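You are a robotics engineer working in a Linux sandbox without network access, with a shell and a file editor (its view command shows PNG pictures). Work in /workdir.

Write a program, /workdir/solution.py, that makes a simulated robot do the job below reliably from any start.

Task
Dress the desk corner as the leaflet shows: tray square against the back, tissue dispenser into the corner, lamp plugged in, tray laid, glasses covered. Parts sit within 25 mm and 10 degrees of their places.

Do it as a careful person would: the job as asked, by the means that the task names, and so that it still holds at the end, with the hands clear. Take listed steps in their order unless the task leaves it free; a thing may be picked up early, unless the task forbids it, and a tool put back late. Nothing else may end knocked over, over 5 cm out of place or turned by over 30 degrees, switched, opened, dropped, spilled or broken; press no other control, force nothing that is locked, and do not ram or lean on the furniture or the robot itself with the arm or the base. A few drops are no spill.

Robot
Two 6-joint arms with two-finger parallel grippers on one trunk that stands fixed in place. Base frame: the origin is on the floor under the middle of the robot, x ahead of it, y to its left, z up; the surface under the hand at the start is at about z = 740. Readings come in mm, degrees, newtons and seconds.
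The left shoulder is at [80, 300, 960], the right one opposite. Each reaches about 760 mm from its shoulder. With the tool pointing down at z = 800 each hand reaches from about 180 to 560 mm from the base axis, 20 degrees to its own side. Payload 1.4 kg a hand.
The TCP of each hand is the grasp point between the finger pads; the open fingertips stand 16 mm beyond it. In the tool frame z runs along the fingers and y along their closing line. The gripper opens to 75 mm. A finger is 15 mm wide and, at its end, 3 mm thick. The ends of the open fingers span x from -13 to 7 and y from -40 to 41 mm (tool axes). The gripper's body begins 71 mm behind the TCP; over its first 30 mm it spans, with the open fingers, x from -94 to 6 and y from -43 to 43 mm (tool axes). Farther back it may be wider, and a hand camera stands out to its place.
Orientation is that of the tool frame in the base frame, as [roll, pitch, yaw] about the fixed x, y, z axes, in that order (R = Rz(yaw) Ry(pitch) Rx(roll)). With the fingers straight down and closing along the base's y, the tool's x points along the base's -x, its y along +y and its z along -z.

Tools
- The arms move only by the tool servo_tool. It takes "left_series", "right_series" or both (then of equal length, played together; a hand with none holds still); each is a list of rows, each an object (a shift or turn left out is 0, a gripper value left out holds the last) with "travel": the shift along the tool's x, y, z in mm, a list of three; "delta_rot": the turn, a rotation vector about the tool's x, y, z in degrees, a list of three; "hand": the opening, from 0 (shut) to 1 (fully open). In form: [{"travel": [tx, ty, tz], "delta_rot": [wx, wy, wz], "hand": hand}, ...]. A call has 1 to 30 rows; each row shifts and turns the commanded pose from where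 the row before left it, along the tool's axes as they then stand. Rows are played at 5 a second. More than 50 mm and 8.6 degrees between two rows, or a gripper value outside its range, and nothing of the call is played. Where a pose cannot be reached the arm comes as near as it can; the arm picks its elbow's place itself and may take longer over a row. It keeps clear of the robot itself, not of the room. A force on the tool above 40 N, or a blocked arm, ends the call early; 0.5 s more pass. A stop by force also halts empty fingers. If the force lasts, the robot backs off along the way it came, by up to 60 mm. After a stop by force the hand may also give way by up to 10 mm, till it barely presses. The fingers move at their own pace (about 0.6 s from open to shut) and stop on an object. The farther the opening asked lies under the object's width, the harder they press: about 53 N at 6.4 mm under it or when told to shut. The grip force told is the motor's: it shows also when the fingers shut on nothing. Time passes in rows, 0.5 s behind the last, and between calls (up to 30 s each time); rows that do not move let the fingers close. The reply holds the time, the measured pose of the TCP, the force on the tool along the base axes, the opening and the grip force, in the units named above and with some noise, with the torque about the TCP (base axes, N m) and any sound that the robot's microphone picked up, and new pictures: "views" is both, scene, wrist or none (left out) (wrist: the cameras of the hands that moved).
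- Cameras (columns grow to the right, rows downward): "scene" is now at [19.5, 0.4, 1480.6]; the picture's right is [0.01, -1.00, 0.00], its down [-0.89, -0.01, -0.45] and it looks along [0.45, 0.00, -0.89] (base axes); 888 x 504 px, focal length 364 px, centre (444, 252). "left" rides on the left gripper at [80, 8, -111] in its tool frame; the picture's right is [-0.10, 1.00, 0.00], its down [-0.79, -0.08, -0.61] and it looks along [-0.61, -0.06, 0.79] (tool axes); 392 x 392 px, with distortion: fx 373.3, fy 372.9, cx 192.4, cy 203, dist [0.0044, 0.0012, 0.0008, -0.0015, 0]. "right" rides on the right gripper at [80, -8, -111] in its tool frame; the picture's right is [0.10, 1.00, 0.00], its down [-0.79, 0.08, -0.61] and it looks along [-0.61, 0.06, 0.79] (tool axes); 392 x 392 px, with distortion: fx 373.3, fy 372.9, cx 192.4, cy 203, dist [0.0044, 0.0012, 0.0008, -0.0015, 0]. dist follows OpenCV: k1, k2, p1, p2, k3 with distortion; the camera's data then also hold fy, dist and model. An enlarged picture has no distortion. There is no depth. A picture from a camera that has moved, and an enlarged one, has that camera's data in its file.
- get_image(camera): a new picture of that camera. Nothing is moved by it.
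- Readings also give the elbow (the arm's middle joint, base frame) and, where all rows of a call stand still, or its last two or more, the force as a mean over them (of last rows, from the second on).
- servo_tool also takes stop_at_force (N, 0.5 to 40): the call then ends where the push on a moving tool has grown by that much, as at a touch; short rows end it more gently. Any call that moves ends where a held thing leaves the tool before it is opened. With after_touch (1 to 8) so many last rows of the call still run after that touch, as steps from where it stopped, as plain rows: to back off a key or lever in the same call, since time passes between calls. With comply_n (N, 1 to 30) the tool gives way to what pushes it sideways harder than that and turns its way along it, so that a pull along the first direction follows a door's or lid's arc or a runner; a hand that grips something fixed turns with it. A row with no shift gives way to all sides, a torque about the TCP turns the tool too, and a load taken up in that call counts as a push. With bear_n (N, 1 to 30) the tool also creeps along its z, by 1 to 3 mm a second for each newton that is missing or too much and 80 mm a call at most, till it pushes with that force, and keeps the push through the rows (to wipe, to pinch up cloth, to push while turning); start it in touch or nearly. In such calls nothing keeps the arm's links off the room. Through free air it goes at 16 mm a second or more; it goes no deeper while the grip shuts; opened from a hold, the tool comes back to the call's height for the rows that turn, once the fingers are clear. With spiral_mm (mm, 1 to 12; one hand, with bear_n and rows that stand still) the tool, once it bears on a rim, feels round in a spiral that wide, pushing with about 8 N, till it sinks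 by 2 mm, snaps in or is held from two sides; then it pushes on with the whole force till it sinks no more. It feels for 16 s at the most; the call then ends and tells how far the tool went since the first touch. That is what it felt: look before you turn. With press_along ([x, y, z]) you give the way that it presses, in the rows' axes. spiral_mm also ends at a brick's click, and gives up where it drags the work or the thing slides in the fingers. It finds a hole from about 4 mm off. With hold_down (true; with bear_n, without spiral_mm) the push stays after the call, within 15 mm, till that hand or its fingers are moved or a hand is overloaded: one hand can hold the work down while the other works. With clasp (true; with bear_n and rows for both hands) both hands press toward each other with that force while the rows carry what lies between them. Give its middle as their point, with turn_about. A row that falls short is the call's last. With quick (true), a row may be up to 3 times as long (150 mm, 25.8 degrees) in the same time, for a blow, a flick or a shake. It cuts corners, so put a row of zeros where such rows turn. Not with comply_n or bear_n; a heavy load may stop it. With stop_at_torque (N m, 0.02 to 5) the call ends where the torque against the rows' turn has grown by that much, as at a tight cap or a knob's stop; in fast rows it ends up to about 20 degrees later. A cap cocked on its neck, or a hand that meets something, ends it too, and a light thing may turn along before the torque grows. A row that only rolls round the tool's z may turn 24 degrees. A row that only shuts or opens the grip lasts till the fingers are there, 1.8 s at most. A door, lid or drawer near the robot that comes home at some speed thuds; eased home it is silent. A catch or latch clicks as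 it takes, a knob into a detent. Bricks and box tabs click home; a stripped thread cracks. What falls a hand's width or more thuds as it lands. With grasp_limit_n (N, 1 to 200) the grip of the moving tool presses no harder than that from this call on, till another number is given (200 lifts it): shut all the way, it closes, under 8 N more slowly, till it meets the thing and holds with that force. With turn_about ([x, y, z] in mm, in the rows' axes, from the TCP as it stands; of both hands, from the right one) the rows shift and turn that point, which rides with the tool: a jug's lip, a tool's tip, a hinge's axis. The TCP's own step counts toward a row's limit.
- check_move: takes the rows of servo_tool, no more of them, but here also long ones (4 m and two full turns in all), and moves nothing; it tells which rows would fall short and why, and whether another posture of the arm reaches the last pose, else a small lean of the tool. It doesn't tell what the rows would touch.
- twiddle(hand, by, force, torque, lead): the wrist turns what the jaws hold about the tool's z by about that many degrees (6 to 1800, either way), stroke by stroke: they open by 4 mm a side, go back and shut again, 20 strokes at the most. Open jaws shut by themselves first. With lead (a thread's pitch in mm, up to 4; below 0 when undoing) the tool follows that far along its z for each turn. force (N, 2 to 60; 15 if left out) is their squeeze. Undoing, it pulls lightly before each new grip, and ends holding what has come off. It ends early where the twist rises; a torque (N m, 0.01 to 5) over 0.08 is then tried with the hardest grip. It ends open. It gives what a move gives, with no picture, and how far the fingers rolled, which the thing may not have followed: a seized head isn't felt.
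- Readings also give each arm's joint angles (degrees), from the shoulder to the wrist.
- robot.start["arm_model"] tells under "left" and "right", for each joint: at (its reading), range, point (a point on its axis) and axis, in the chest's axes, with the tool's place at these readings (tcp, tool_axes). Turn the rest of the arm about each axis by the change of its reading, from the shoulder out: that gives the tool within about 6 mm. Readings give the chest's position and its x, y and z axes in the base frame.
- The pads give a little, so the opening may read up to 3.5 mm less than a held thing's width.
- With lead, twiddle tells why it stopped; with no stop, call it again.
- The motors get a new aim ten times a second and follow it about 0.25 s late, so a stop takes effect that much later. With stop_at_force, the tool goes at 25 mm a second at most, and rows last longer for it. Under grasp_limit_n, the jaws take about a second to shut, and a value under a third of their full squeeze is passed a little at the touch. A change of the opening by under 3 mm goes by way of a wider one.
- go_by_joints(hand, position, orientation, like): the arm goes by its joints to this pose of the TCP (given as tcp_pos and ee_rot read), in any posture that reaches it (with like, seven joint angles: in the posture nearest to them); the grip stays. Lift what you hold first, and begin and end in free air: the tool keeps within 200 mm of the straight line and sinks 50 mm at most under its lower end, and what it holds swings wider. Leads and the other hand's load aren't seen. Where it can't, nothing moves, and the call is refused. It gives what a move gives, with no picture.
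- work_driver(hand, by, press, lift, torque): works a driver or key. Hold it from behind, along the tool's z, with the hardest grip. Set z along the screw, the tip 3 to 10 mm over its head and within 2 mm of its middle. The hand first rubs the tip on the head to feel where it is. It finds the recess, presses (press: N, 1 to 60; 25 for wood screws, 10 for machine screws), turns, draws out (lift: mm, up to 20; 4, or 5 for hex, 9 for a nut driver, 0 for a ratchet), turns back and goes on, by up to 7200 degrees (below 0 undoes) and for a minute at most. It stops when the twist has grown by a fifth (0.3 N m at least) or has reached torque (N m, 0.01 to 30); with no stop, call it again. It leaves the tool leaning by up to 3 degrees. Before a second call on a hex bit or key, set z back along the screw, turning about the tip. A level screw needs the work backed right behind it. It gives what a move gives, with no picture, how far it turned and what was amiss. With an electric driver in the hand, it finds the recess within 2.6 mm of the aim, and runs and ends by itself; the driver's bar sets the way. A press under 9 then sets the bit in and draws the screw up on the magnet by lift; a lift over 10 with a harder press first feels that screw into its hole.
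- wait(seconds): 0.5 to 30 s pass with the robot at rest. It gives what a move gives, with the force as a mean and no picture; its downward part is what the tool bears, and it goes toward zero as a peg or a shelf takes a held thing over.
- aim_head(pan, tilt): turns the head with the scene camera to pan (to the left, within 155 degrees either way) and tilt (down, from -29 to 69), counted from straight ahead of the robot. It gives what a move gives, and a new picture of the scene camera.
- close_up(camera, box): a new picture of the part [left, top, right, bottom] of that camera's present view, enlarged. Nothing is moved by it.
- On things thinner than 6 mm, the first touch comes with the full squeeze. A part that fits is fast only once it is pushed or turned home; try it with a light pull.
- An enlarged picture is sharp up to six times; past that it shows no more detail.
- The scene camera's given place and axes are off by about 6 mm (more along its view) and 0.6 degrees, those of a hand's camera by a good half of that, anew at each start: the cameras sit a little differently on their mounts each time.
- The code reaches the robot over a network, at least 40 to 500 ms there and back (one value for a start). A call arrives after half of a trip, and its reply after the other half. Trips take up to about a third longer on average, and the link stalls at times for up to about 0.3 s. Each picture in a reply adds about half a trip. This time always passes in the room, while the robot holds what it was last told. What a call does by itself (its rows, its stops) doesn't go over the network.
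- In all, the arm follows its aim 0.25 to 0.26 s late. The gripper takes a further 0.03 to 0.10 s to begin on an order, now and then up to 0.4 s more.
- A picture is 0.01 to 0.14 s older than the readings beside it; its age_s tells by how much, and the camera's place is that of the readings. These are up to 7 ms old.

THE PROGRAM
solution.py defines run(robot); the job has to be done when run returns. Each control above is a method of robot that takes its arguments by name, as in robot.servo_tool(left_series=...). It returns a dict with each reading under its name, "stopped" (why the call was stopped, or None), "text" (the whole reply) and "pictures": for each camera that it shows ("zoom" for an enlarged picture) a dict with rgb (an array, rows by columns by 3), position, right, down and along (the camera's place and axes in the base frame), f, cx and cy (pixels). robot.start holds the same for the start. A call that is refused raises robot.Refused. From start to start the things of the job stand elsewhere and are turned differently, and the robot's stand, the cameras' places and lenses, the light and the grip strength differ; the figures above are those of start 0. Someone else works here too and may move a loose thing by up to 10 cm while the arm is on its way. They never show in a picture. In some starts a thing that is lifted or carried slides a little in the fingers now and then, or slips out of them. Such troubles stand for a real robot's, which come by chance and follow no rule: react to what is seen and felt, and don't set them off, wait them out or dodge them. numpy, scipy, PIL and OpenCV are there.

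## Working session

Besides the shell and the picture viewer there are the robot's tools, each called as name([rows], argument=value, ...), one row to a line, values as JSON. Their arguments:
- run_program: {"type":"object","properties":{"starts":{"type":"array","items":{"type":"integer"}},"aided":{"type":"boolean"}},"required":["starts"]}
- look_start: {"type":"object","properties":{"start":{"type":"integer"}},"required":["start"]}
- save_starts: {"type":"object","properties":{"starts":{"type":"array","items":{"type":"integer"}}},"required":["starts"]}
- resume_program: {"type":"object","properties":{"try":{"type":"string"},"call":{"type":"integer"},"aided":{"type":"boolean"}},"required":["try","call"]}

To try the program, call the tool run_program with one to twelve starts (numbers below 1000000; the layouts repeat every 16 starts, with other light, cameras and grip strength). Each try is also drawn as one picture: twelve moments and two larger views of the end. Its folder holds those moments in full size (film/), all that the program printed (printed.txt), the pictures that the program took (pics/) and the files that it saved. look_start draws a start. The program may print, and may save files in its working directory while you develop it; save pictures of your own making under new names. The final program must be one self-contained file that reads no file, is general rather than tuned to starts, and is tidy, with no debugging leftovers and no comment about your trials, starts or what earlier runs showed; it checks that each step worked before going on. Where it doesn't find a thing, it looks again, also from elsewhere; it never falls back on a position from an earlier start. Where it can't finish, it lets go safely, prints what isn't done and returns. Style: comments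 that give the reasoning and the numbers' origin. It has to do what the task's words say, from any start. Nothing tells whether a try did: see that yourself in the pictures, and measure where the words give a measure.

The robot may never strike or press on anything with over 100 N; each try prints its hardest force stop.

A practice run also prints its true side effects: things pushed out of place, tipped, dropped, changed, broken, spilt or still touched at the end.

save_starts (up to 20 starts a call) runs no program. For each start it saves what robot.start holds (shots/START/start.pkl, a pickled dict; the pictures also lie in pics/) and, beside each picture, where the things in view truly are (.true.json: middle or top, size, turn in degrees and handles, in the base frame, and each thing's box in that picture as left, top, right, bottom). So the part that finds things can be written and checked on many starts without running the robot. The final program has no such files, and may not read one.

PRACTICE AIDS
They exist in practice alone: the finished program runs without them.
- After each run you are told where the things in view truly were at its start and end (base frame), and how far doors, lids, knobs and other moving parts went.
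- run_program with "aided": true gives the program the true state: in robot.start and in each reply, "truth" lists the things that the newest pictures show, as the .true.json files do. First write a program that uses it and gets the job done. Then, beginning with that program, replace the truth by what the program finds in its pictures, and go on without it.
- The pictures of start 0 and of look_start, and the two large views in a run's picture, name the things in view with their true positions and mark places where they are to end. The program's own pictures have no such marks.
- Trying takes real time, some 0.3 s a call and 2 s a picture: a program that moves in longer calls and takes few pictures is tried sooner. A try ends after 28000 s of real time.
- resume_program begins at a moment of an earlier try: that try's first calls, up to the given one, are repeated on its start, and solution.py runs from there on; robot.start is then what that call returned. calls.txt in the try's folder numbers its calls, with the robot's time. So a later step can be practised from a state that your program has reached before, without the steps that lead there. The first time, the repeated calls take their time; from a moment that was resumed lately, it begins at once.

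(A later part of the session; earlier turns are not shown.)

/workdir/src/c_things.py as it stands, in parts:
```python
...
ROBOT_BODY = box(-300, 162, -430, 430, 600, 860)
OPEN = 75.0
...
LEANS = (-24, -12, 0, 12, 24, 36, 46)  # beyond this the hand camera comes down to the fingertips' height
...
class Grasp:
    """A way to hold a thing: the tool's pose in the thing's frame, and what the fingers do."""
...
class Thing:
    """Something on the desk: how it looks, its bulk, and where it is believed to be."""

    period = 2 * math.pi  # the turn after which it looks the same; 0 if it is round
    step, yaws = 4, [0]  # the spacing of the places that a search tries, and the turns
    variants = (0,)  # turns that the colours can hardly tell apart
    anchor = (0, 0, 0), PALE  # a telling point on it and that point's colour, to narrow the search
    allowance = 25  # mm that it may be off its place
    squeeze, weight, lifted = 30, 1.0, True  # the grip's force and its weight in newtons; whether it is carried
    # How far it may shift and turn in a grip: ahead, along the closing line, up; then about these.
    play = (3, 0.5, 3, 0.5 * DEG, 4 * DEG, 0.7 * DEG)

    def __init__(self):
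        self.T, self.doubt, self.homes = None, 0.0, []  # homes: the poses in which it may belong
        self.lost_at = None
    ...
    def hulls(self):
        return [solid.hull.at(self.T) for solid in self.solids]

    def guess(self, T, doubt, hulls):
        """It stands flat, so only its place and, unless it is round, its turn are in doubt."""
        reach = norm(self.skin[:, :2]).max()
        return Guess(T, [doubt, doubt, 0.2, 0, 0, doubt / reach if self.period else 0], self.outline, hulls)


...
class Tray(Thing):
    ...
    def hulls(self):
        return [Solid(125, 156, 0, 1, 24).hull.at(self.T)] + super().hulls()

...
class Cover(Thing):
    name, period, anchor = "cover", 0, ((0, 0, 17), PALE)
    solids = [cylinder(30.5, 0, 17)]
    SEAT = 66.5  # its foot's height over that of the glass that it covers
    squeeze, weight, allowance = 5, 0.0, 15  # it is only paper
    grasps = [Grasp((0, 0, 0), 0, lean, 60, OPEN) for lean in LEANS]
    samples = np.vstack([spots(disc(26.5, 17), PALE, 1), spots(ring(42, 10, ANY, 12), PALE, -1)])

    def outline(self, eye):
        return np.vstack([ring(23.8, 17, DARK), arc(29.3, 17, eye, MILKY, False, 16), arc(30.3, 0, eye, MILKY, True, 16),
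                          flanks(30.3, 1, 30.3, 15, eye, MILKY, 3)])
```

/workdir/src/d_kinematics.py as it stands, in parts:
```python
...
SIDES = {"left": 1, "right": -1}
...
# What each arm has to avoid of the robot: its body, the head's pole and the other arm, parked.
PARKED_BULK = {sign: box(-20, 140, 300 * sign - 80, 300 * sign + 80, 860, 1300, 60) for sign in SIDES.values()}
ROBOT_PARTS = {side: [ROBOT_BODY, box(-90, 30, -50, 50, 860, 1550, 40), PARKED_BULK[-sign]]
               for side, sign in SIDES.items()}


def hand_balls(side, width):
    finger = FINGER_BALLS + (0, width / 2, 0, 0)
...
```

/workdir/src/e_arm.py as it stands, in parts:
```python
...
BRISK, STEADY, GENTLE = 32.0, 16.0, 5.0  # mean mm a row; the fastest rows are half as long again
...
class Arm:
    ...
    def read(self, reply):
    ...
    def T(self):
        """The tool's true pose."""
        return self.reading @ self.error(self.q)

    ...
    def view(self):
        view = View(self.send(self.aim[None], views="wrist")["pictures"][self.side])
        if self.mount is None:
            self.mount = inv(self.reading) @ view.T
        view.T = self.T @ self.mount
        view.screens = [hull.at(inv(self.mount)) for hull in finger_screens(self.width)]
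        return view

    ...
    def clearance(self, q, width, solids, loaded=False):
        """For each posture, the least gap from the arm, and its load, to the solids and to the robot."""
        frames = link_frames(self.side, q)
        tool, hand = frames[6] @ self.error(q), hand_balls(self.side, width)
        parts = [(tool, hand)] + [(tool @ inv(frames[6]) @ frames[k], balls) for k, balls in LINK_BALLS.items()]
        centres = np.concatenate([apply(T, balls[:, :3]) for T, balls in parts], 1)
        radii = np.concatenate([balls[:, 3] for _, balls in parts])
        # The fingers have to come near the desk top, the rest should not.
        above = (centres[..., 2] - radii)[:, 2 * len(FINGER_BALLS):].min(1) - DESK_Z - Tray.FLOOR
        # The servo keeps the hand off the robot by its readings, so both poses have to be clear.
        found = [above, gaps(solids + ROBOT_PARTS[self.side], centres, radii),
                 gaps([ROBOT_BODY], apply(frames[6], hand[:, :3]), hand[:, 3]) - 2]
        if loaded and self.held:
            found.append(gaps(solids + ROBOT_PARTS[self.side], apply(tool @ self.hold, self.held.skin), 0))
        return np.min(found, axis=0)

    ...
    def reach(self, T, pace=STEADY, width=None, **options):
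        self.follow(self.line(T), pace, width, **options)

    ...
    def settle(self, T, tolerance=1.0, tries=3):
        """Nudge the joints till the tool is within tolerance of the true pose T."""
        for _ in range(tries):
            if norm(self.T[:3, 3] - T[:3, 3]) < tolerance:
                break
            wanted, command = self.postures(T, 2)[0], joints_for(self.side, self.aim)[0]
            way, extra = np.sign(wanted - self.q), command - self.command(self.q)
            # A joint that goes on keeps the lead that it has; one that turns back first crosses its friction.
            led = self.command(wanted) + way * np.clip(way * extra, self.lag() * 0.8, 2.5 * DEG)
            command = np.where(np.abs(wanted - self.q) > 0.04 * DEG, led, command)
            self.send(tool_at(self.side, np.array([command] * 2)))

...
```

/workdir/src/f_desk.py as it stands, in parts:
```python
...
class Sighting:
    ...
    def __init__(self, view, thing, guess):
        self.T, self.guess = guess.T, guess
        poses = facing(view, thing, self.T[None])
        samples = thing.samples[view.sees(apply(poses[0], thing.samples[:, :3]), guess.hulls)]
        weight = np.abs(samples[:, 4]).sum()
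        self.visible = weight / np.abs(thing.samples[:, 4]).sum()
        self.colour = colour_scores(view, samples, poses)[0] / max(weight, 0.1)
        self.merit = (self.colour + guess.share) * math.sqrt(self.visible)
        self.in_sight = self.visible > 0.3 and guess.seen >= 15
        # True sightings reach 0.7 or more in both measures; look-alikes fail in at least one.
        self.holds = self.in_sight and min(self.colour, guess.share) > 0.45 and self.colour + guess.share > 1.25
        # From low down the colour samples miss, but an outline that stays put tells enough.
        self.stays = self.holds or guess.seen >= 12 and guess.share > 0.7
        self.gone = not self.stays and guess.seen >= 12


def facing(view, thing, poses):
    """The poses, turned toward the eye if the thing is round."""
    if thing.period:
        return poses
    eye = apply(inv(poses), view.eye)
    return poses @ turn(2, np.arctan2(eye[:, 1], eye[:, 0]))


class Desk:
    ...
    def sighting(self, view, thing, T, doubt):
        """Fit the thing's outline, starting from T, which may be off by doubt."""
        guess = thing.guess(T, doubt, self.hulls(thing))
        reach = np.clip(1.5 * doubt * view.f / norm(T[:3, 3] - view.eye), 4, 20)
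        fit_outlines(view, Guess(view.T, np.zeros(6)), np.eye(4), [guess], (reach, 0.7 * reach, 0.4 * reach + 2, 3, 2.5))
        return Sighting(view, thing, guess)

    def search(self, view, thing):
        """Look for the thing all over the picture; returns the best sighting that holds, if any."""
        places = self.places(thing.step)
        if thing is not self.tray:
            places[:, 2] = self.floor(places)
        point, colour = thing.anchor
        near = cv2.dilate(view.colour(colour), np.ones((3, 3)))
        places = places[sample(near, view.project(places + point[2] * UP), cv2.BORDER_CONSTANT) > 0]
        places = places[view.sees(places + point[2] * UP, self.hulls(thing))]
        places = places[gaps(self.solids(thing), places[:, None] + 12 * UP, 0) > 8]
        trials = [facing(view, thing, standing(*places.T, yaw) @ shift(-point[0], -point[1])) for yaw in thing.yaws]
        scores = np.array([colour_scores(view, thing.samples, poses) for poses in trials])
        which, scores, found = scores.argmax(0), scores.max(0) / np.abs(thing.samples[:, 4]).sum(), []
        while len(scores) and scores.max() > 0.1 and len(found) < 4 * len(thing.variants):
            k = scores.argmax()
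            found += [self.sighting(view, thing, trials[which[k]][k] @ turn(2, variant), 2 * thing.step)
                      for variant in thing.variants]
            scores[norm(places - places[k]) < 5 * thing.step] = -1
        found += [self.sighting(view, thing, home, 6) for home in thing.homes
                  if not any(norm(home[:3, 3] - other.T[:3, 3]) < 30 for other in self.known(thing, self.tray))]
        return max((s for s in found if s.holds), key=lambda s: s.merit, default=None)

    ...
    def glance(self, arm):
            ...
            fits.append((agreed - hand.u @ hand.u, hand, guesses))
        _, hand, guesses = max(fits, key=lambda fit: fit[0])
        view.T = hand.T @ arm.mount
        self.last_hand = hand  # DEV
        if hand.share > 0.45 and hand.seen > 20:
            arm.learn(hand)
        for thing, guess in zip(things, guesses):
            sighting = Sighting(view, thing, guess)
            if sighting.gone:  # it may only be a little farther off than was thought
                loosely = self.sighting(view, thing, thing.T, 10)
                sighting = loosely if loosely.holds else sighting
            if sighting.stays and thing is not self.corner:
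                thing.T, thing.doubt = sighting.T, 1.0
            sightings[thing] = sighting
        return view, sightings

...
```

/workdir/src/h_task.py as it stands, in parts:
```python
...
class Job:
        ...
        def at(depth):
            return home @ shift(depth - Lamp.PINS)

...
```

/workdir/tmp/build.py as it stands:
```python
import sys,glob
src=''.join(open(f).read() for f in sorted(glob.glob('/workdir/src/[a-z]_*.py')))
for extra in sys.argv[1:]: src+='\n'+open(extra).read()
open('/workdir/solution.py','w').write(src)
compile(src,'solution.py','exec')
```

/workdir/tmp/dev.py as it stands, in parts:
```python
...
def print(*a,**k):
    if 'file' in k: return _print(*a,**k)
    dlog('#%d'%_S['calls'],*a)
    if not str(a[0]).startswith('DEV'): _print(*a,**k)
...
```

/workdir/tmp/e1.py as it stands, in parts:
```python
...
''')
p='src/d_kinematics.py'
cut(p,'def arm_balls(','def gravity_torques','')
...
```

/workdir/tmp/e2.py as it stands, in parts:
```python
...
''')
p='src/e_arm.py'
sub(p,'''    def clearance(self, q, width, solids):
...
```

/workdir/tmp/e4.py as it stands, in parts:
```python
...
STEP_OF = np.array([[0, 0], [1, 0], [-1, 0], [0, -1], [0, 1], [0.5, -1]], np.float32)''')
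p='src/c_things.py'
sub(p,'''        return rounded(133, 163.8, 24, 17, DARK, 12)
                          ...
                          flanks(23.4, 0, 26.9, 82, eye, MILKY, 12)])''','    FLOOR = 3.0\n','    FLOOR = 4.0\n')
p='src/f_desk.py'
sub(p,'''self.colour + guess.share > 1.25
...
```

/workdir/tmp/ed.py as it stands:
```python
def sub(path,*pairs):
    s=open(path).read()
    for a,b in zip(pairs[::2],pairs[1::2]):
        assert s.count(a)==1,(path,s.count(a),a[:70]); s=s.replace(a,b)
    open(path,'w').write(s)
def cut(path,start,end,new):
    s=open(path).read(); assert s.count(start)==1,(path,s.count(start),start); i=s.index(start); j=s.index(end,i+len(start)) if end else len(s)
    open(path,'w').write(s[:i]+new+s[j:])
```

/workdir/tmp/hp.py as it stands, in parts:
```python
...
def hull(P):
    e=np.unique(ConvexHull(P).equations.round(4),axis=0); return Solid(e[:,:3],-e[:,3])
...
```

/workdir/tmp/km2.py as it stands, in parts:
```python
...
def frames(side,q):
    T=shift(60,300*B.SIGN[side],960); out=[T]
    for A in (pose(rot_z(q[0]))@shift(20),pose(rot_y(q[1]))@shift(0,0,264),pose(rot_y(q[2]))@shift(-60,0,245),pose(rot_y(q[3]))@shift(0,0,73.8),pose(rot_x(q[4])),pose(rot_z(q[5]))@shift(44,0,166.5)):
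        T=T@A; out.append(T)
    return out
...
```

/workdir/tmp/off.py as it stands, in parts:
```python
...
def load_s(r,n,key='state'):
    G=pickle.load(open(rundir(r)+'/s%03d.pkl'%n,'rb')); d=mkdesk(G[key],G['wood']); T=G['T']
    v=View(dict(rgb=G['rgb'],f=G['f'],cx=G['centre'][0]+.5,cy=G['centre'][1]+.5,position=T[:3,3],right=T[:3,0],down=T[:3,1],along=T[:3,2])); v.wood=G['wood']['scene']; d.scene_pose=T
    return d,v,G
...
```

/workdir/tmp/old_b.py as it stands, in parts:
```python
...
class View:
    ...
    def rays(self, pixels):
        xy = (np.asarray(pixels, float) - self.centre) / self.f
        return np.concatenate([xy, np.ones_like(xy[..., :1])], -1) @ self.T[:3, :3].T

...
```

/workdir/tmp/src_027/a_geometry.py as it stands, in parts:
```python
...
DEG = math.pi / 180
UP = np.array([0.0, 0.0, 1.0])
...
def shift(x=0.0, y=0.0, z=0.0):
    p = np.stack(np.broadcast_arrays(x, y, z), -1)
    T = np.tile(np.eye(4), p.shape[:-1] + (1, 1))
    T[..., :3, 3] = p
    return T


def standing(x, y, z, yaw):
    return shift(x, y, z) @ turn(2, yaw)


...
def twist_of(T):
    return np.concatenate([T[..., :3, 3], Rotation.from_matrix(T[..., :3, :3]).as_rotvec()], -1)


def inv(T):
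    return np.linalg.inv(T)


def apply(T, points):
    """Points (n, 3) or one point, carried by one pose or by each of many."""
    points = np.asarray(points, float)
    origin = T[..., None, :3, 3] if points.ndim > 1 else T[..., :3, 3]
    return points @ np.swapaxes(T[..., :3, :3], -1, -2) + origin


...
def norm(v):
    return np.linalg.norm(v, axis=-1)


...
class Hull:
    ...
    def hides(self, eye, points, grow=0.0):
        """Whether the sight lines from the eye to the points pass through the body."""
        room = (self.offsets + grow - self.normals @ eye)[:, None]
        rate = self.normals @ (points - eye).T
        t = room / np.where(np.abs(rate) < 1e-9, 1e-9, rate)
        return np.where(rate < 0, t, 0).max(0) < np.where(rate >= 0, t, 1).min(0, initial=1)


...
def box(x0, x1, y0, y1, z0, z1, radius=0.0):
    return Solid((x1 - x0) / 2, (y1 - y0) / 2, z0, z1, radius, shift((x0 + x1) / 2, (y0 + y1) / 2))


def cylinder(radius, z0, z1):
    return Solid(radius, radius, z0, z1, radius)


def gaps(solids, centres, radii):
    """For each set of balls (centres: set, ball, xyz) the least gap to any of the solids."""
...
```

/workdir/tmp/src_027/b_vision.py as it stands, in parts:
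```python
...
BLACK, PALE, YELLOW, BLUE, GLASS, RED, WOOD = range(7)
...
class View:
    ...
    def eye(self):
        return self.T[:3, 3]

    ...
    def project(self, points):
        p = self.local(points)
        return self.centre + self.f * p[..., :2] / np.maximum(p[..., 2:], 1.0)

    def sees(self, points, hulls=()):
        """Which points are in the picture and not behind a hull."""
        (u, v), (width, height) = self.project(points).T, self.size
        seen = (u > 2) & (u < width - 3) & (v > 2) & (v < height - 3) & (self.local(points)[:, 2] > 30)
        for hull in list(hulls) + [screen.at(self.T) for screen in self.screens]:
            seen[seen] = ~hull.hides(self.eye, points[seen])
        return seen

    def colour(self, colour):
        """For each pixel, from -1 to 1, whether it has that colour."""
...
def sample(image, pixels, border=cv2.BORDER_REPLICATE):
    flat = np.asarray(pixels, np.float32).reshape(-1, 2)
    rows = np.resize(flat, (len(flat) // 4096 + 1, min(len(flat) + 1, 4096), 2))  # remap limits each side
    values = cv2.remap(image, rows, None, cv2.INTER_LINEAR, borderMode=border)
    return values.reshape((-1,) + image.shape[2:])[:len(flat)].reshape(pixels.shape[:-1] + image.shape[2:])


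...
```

View /workdir/tmp/a.png

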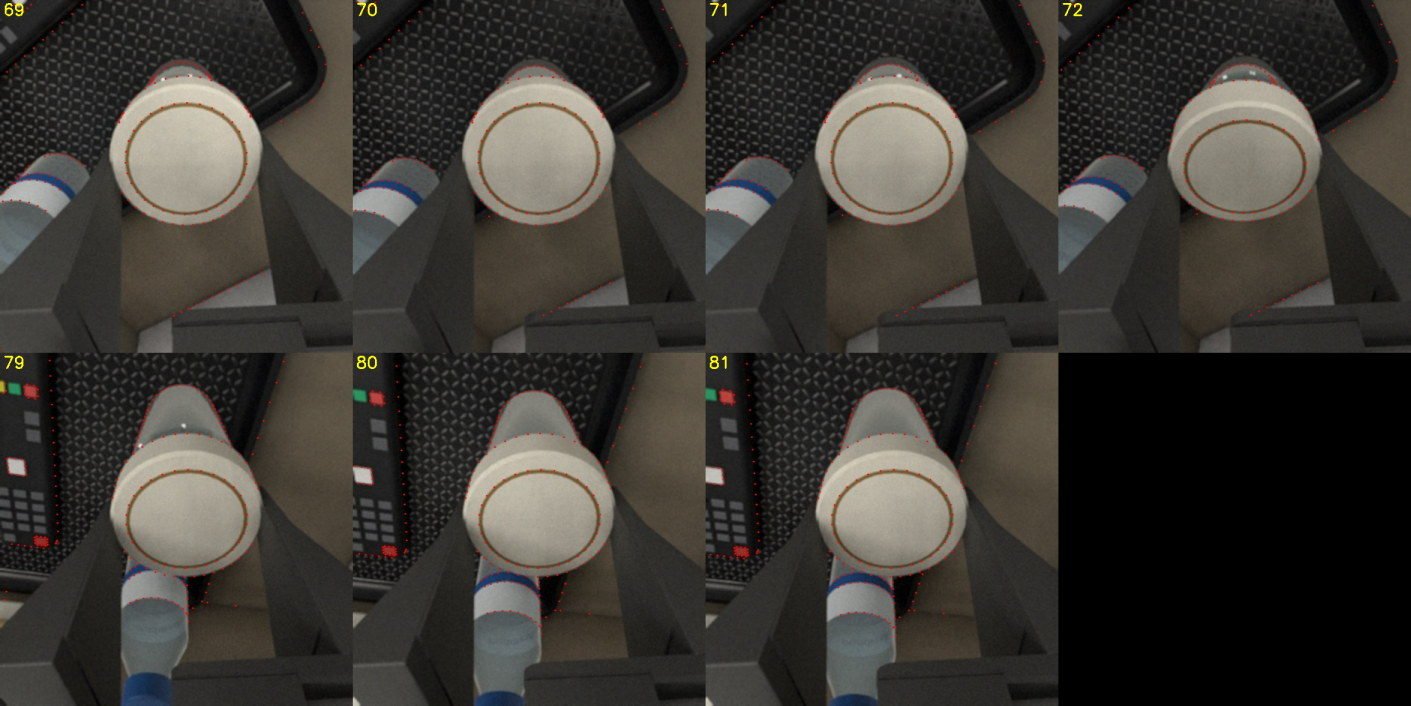

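```bash
cd /workdir; cat > tmp/p.py <<'E'
from ed import *
import re
s=open('src/c_things.py').read()
s=s.replace('''    anchor = (0, 0, 0), PALE  # a telling point on it and that point's colour, to narrow the search''',
'''    anchors = PALE, [(0, 0, 0)]  # a telling colour and points of one height that have it, to narrow the search''')
s=re.sub(r'anchor = (.*), \((\([^()]*\)), ([A-Z]+)\)\n',r'anchors = \1, (\3, [\2])\n',s)
s=s.replace('(RED, [(77.2, 12, 19)])','(RED, [(77.2, 12, 19), (-36.7, 13.8, 19)])')
open('src/c_things.py','w').write(s)
sub('src/c_things.py',
'''    grasps = [Grasp((0, 0, 0), 0, lean, 60, OPEN) for lean in LEANS]
''','''    # With the hand leaning, the camera looks straight down and the cover hides the glass.
    grasps = [Grasp((0, 0, 0), 0, lean, 60, OPEN, (max(lean, 0) / 24) ** 2) for lean in LEANS]
''')
sub('src/f_desk.py',
'''        point, colour = thing.anchor
        near = cv2.dilate(view.colour(colour), np.ones((3, 3)))
        places = places[sample(near, view.project(places + point[2] * UP), cv2.BORDER_CONSTANT) > 0]
        places = places[view.sees(places + point[2] * UP, self.hulls(thing))]
''','''        colour, points = thing.anchors
        near, height = cv2.dilate(view.colour(colour), np.ones((3, 3))), points[0][2] * UP
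        places = places[sample(near, view.project(places + height), cv2.BORDER_CONSTANT) > 0]
        places = places[view.sees(places + height, self.hulls(thing))]
''',
'''        trials = [facing(view, thing, standing(*places.T, yaw) @ shift(-point[0], -point[1])) for yaw in thing.yaws]
''','''        trials = [facing(view, thing, standing(*places.T, yaw) @ shift(-x, -y))
                  for yaw in thing.yaws for x, y, _ in points]
''',
"        self.gone = not self.stays and guess.seen >= 12\n","        self.gone = not self.stays and guess.seen >= 12 and guess.share < 0.5\n",
"            if sighting.gone:  # it may","            if not sighting.stays and guess.seen >= 12:  # it may",
"            if sighting.stays and thing is not self.corner:\n","            if sighting.stays and sighting.visible > 0.3 and thing is not self.corner:  # a sliver would mislead\n")
sub('src/d_kinematics.py',
'''               for side, sign in SIDES.items()}
''','''               for side, sign in SIDES.items()}
# What the servo keeps the hand out of, as check_move tells it: the body and the arm's own shoulder.
SERVO_GUARDS = {side: [ROBOT_BODY, cylinder(70, 860, 1040).at(shift(60, 300 * sign))] for side, sign in SIDES.items()}
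''')
sub('src/e_arm.py',"gaps([ROBOT_BODY], apply(frames[6]","gaps(SERVO_GUARDS[self.side], apply(frames[6]",
'''        for _ in range(tries):
            if norm(self.T''','''        if norm(twist_of(inv(self.T) @ T)[3:]) > 2 * DEG:
            self.reach(T, GENTLE)
        for _ in range(tries):
            if norm(self.T''')
E
PYTHONPATH=tmp python3 tmp/p.py; grep -n "anchor" src/*.py; cd tmp; cat > q.py <<'E'
from off import *
d,v,G=load_s('029_start9',76,'after')
t=d.remote; t.T=None; t0=time.time(); s=d.search(v,t); print(s.T[:3,3],s.merit,time.time()-t0)
im=v.rgb.copy()
yy,xx=np.mgrid[0:im.shape[0]:6,0:im.shape[1]:6]; rays=np.c_[(xx.ravel()-v.centre[0])/v.f,(yy.ravel()-v.centre[1])/v.f,np.ones(xx.size)]@v.T[:3,:3].T
P=v.eye+rays*((740-v.eye[2])/rays[:,2])[:,None]
for b in PARKED_BULK.values():
    h=b.hull.hides(v.eye,P); im[yy.ravel()[h],xx.ravel()[h]]=(255,255,0)
cv2.imwrite('a.png',cv2.resize(im[...,::-1],None,fx=.8,fy=.8,interpolation=cv2.INTER_AREA))
E
python3 q.py
```

```text
src/c_things.py:40:    anchors = PALE, [(0, 0, 0)]  # a telling colour and points of one height that have it, to narrow the search
src/c_things.py:69:    name, anchors = "desk corner", (PALE, [(-9.5, 0, 84.5)])
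src/c_things.py:95:    name, anchors = "leaflet", (PALE, [(-96, -190, 20)])
src/c_things.py:108:    name, period, anchors = "tray", math.pi, (BLACK, [(0, 0, 3)])
src/c_things.py:135:    name, period, anchors = "tissue dispenser", math.pi, (PALE, [(0, 0, 58)])
src/c_things.py:151:    name, anchors = "lamp", (PALE, [(0, 0, 62)])
src/c_things.py:182:    name, period, anchors = "bottle", 0, (BLUE, [(0, 0, 130)])
src/c_things.py:201:    name, anchors = "remote", (RED, [(77.2, 12, 19), (-36.7, 13.8, 19)])
src/c_things.py:227:    name, period, anchors = "tumbler", 0, (GLASS, [(0, 0, 41)])
src/c_things.py:242:    name, period, anchors = "cover", 0, (PALE, [(0, 0, 17)])
src/f_desk.py:91:        colour, points = thing.anchors
[413.3 649.6 740. ] 1.7384539838636417 0.15111517906188965
```

View /workdir/tmp/a.png

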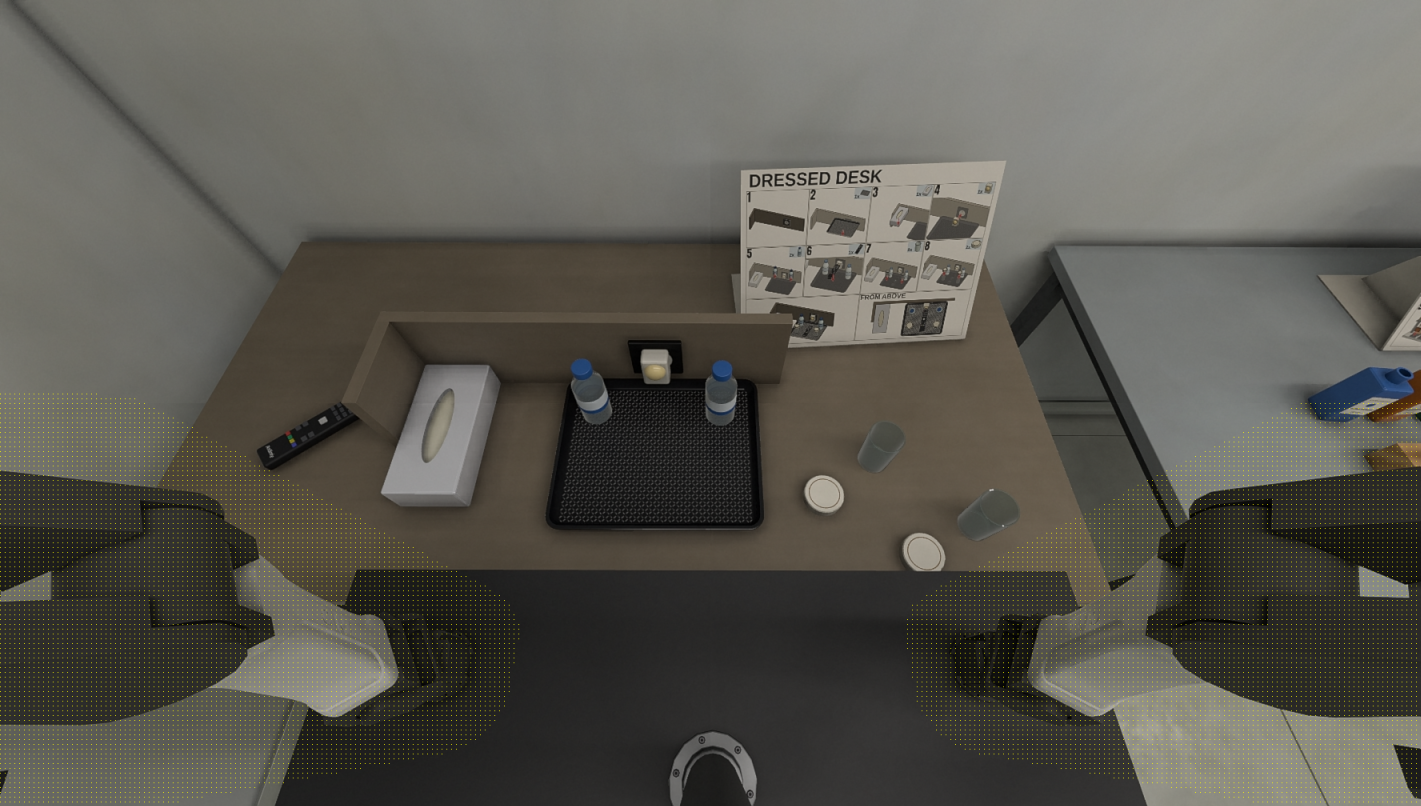

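```bash
cd /workdir; cat > tmp/p.py <<'E'
from ed import *
sub('src/d_kinematics.py',"box(-20, 140, 300 * sign - 80, 300 * sign + 80, 860, 1300, 60)","box(0, 125, 300 * sign - 65, 300 * sign + 65, 860, 1280, 45)")
E
PYTHONPATH=tmp python3 tmp/p.py; python3 tmp/build.py tmp/dev.py
```

```text
(no output)
```

run_program(starts=[16,17,18,19,20,21,22,23], aided=true)

```text
start 16: the program ran to its end; ended at 941 s after 404 calls; force stops 0; side effects: none; picture: runs/031_start16/film.png
truly, at the start (base frame, mm): guest tray middle [341.0, -30.0, 749.0], turned -98.0 degrees; tissue dispenser middle [357.0, 266.0, 769.0], turned -20.0 degrees; mini water bottle middle [403.0, -491.0, 808.0], turned 53.0 degrees; small tumbler middle [394.0, -308.0, 781.0], turned 101.0 degrees; glass cover middle [225.0, -278.0, 748.0], turned 73.0 degrees; mini water bottle middle [516.0, -370.0, 808.0], turned 84.0 degrees; small tumbler middle [257.0, -481.0, 781.0], turned -46.0 degrees; glass cover middle [234.0, -375.0, 748.0], turned 99.0 degrees; television handset middle [337.0, 576.0, 749.0], turned 86.0 degrees; plug-in lamp middle [289.0, 449.0, 771.0], turned -121.0 degrees; leaflet middle [683.0, -339.0, 873.0], turned -82.0 degrees
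truly, at the end (base frame, mm): guest tray middle [375.0, -6.0, 749.0], turned -90.0 degrees; tissue dispenser middle [396.0, 325.0, 769.0], turned 0.0 degrees; mini water bottle middle [447.0, -115.0, 812.0], turned 75.0 degrees; small tumbler middle [331.0, 95.0, 785.0], turned 170.0 degrees; glass cover middle [329.0, -116.0, 820.0], turned 157.0 degrees; mini water bottle middle [447.0, 95.0, 812.0], turned 121.0 degrees; small tumbler middle [330.0, -115.0, 785.0], turned 62.0 degrees; glass cover middle [332.0, 94.0, 820.0], turned -65.0 degrees; television handset middle [361.0, -10.0, 753.0], turned -90.0 degrees; plug-in lamp middle [488.0, -10.0, 825.0], turned -90.0 degrees
The desk corner is dressed.
calls 404 cpu 58

start 17: the program ran to its end; ended at 805 s after 404 calls; force stops 0; side effects: none; picture: runs/031_start17/film.png
truly, at the start (base frame, mm): guest tray middle [329.0, 82.0, 749.0], turned 77.0 degrees; tissue dispenser middle [328.0, 354.0, 769.0], turned 174.0 degrees; mini water bottle middle [547.0, -167.0, 808.0], turned -162.0 degrees; small tumbler middle [484.0, -360.0, 781.0], turned -23.0 degrees; glass cover middle [264.0, -205.0, 748.0], turned 120.0 degrees; mini water bottle middle [456.0, -213.0, 808.0], turned 37.0 degrees; small tumbler middle [358.0, -207.0, 781.0], turned -69.0 degrees; glass cover middle [347.0, -339.0, 748.0], turned 10.0 degrees; plug-in lamp middle [321.0, 588.0, 771.0], turned -122.0 degrees; leaflet middle [730.0, -298.0, 873.0], turned -91.0 degrees
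truly, at the end (base frame, mm): guest tray middle [376.0, 92.0, 749.0], turned 90.0 degrees; tissue dispenser middle [396.0, 425.0, 769.0], turned 180.0 degrees; mini water bottle middle [450.0, -12.0, 812.0], turned 141.0 degrees; small tumbler middle [331.0, 198.0, 785.0], turned 44.0 degrees; glass cover middle [330.0, 199.0, 820.0], turned 26.0 degrees; mini water bottle middle [448.0, 194.0, 812.0], turned 78.0 degrees; small tumbler middle [329.0, -16.0, 785.0], turned -23.0 degrees; glass cover middle [328.0, -17.0, 820.0], turned 70.0 degrees; television handset middle [358.0, 91.0, 753.0], turned -90.0 degrees; plug-in lamp middle [488.0, 90.0, 825.0], turned -90.0 degrees
The desk corner is dressed.
calls 404 cpu 64

start 18: the program ran to its end; ended at 918 s after 430 calls; force stops 0; side effects: none; picture: runs/031_start18/film.png
truly, at the start (base frame, mm): guest tray middle [475.0, -84.0, 749.0], turned -90.0 degrees; tissue dispenser middle [414.0, 235.0, 769.0], turned -4.0 degrees; mini water bottle middle [505.0, -332.0, 808.0], turned -167.0 degrees; small tumbler middle [605.0, -335.0, 781.0], turned 15.0 degrees; glass cover middle [341.0, -356.0, 748.0], turned -116.0 degrees; mini water bottle middle [527.0, -410.0, 808.0], turned 176.0 degrees; small tumbler middle [416.0, -456.0, 781.0], turned 76.0 degrees; glass cover middle [321.0, -480.0, 748.0], turned -172.0 degrees; television handset middle [421.0, 514.0, 749.0], turned -59.0 degrees; plug-in lamp middle [421.0, 354.0, 771.0], turned -92.0 degrees
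truly, at the end (base frame, mm): guest tray middle [476.0, -59.0, 749.0], turned -90.0 degrees; tissue dispenser middle [496.0, 276.0, 769.0], turned 0.0 degrees; mini water bottle middle [547.0, 45.0, 812.0], turned -105.0 degrees; small tumbler middle [433.0, -163.0, 785.0], turned -36.0 degrees; glass cover middle [431.0, 44.0, 820.0], turned -53.0 degrees; mini water bottle middle [548.0, -164.0, 812.0], turned -175.0 degrees; small tumbler middle [432.0, 45.0, 785.0], turned 158.0 degrees; glass cover middle [433.0, -166.0, 820.0], turned -114.0 degrees; television handset middle [462.0, -62.0, 753.0], turned -90.0 degrees; plug-in lamp middle [588.0, -60.0, 825.0], turned -90.0 degrees
the fingers met something on the way to the tissue dispenser
the left arm stopped: stopped in row 7 (left hand): the held thing left the tool; the commanded pose is now the measured one
The desk corner is dressed.
calls 430 cpu 64

start 19: the program ran to its end; ended at 738 s after 380 calls; force stops 0; side effects: none; picture: runs/031_start19/film.png
truly, at the start (base frame, mm): guest tray middle [391.0, -9.0, 749.0], turned -95.0 degrees; tissue dispenser middle [359.0, 296.0, 769.0], turned -31.0 degrees; mini water bottle middle [421.0, -245.0, 808.0], turned -174.0 degrees; small tumbler middle [377.0, -492.0, 781.0], turned 132.0 degrees; glass cover middle [281.0, -263.0, 748.0], turned 105.0 degrees; mini water bottle middle [504.0, -350.0, 808.0], turned -107.0 degrees; small tumbler middle [384.0, -408.0, 781.0], turned -176.0 degrees; glass cover middle [291.0, -394.0, 748.0], turned -94.0 degrees; television handset middle [419.0, 492.0, 749.0], turned -49.0 degrees; plug-in lamp middle [279.0, 452.0, 771.0], turned -105.0 degrees
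truly, at the end (base frame, mm): guest tray middle [426.0, -8.0, 749.0], turned -90.0 degrees; tissue dispenser middle [446.0, 326.0, 769.0], turned 0.0 degrees; mini water bottle middle [497.0, -115.0, 812.0], turned 173.0 degrees; small tumbler middle [378.0, 93.0, 785.0], turned -113.0 degrees; glass cover middle [378.0, -117.0, 820.0], turned 105.0 degrees; mini water bottle middle [499.0, 99.0, 812.0], turned -71.0 degrees; small tumbler middle [379.0, -116.0, 785.0], turned -50.0 degrees; glass cover middle [377.0, 93.0, 820.0], turned -128.0 degrees; television handset middle [411.0, -9.0, 753.0], turned -90.0 degrees; plug-in lamp middle [538.0, -10.0, 825.0], turned -90.0 degrees
the tumbler is not where it was
The desk corner is dressed.
calls 380 cpu 59

start 20: the program ran to its end; ended at 869 s after 418 calls; force stops 0; side effects: none; picture: runs/031_start20/film.png
truly, at the start (base frame, mm): guest tray middle [369.0, 161.0, 749.0], turned -88.0 degrees; tissue dispenser middle [274.0, 507.0, 769.0], turned 172.0 degrees; mini water bottle middle [308.0, -186.0, 808.0], turned 62.0 degrees; small tumbler middle [509.0, -61.0, 781.0], turned -14.0 degrees; glass cover middle [241.0, -72.0, 748.0], turned -87.0 degrees; mini water bottle middle [503.0, -201.0, 808.0], turned -132.0 degrees; small tumbler middle [409.0, -125.0, 781.0], turned -47.0 degrees; glass cover middle [209.0, -188.0, 748.0], turned -4.0 degrees; leaflet middle [691.0, -192.0, 873.0], turned -93.0 degrees
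truly, at the end (base frame, mm): guest tray middle [374.0, 185.0, 749.0], turned -91.0 degrees; tissue dispenser middle [396.0, 526.0, 769.0], turned -180.0 degrees; mini water bottle middle [449.0, 295.0, 812.0], turned 126.0 degrees; small tumbler middle [333.0, 88.0, 785.0], turned -23.0 degrees; glass cover middle [332.0, 292.0, 820.0], turned 20.0 degrees; mini water bottle middle [448.0, 85.0, 812.0], turned -124.0 degrees; small tumbler middle [333.0, 293.0, 785.0], turned 0.0 degrees; glass cover middle [333.0, 87.0, 820.0], turned 133.0 degrees; television handset middle [360.0, 190.0, 753.0], turned -90.0 degrees; plug-in lamp middle [488.0, 190.0, 825.0], turned -90.0 degrees
the tissue dispenser is not where it was
no clear way for the left arm
The desk corner is dressed.
calls 418 cpu 80

start 21: the program ran to its end; ended at 844 s after 438 calls; force stops 0; side effects: none; picture: runs/031_start21/film.png
truly, at the start (base frame, mm): guest tray middle [388.0, -51.0, 749.0], turned -3.0 degrees; tissue dispenser middle [415.0, 240.0, 769.0], turned 168.0 degrees; mini water bottle middle [425.0, -257.0, 808.0], turned 17.0 degrees; small tumbler middle [353.0, -365.0, 781.0], turned -23.0 degrees; glass cover middle [305.0, -270.0, 748.0], turned -161.0 degrees; mini water bottle middle [535.0, -365.0, 808.0], turned -100.0 degrees; small tumbler middle [537.0, -462.0, 781.0], turned 3.0 degrees; glass cover middle [262.0, -389.0, 748.0], turned 87.0 degrees; television handset middle [489.0, 545.0, 749.0], turned -117.0 degrees; plug-in lamp middle [352.0, 396.0, 771.0], turned -67.0 degrees
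truly, at the end (base frame, mm): guest tray middle [426.0, -5.0, 749.0], turned -90.0 degrees; tissue dispenser middle [446.0, 326.0, 769.0], turned 180.0 degrees; mini water bottle middle [496.0, -116.0, 812.0], turned 20.0 degrees; small tumbler middle [384.0, 97.0, 785.0], turned 39.0 degrees; glass cover middle [379.0, -114.0, 820.0], turned -148.0 degrees; mini water bottle middle [496.0, 95.0, 812.0], turned -65.0 degrees; small tumbler middle [379.0, -114.0, 785.0], turned 44.0 degrees; glass cover middle [384.0, 97.0, 820.0], turned 55.0 degrees; television handset middle [411.0, -10.0, 753.0], turned -90.0 degrees; plug-in lamp middle [538.0, -10.0, 825.0], turned -90.0 degrees
the tray was not caught
The desk corner is dressed.
calls 438 cpu 66

start 22: the program ran to its end; ended at 965 s after 451 calls; force stops 1, the hardest at 40 N; side effects: none; picture: runs/031_start22/film.png
truly, at the start (base frame, mm): guest tray middle [491.0, -58.0, 749.0], turned -104.0 degrees; tissue dispenser middle [500.0, 226.0, 769.0], turned -11.0 degrees; mini water bottle middle [532.0, -463.0, 808.0], turned 178.0 degrees; small tumbler middle [525.0, -297.0, 781.0], turned -76.0 degrees; glass cover middle [395.0, -378.0, 748.0], turned -109.0 degrees; mini water bottle middle [623.0, -414.0, 808.0], turned 161.0 degrees; small tumbler middle [514.0, -386.0, 781.0], turned -178.0 degrees; glass cover middle [512.0, -546.0, 748.0], turned 72.0 degrees; television handset middle [521.0, 469.0, 749.0], turned 127.0 degrees; plug-in lamp middle [383.0, 421.0, 771.0], turned -100.0 degrees
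truly, at the end (base frame, mm): guest tray middle [526.0, -62.0, 749.0], turned -90.0 degrees; tissue dispenser middle [546.0, 276.0, 769.0], turned 0.0 degrees; mini water bottle middle [599.0, 45.0, 812.0], turned -107.0 degrees; small tumbler middle [481.0, -164.0, 785.0], turned -18.0 degrees; glass cover middle [480.0, 45.0, 820.0], turned 149.0 degrees; mini water bottle middle [599.0, -164.0, 812.0], turned -179.0 degrees; small tumbler middle [479.0, 44.0, 785.0], turned -80.0 degrees; glass cover middle [481.0, -163.0, 820.0], turned 122.0 degrees; television handset middle [506.0, -61.0, 753.0], turned -90.0 degrees; plug-in lamp middle [635.0, -60.0, 824.0], turned -90.0 degrees
the right arm stopped: stopped in row 2 (right hand): the force on the tool passed its limit at 40 N (the readings are from after the stop); the commanded pose is now the measured one
the lamp did not snap in
the tumbler is not where it was
The desk corner is dressed.
calls 451 cpu 66

start 23: the program ran to its end; ended at 706 s after 364 calls; force stops 0; side effects: none; picture: runs/031_start23/film.png
truly, at the start (base frame, mm): guest tray middle [461.0, -4.0, 749.0], turned -86.0 degrees; tissue dispenser middle [410.0, 266.0, 769.0], turned -6.0 degrees; mini water bottle middle [422.0, -263.0, 808.0], turned -46.0 degrees; small tumbler middle [572.0, -278.0, 781.0], turned -147.0 degrees; glass cover middle [320.0, -305.0, 748.0], turned -116.0 degrees; mini water bottle middle [450.0, -479.0, 808.0], turned -89.0 degrees; small tumbler middle [464.0, -402.0, 781.0], turned -76.0 degrees; glass cover middle [315.0, -436.0, 748.0], turned 176.0 degrees; television handset middle [456.0, 549.0, 749.0], turned -76.0 degrees; plug-in lamp middle [337.0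, 451.0, 771.0], turned -90.0 degrees
truly, at the end (base frame, mm): guest tray middle [476.0, -10.0, 749.0], turned -90.0 degrees; tissue dispenser middle [495.0, 326.0, 769.0], turned 0.0 degrees; mini water bottle middle [547.0, 95.0, 812.0], turned -15.0 degrees; small tumbler middle [430.0, -117.0, 785.0], turned -164.0 degrees; glass cover middle [428.0, -117.0, 820.0], turned -100.0 degrees; mini water bottle middle [548.0, -116.0, 812.0], turned -26.0 degrees; small tumbler middle [432.0, 95.0, 785.0], turned -19.0 degrees; glass cover middle [432.0, 95.0, 820.0], turned -103.0 degrees; television handset middle [461.0, -9.0, 753.0], turned -90.0 degrees; plug-in lamp middle [584.0, -10.0, 824.0], turned -90.0 degrees
the left arm stopped: stopped in row 10 (left hand): the arm was blocked; the commanded pose is now the measured one
the lamp did not snap in
The desk corner is dressed.
calls 364 cpu 56
```

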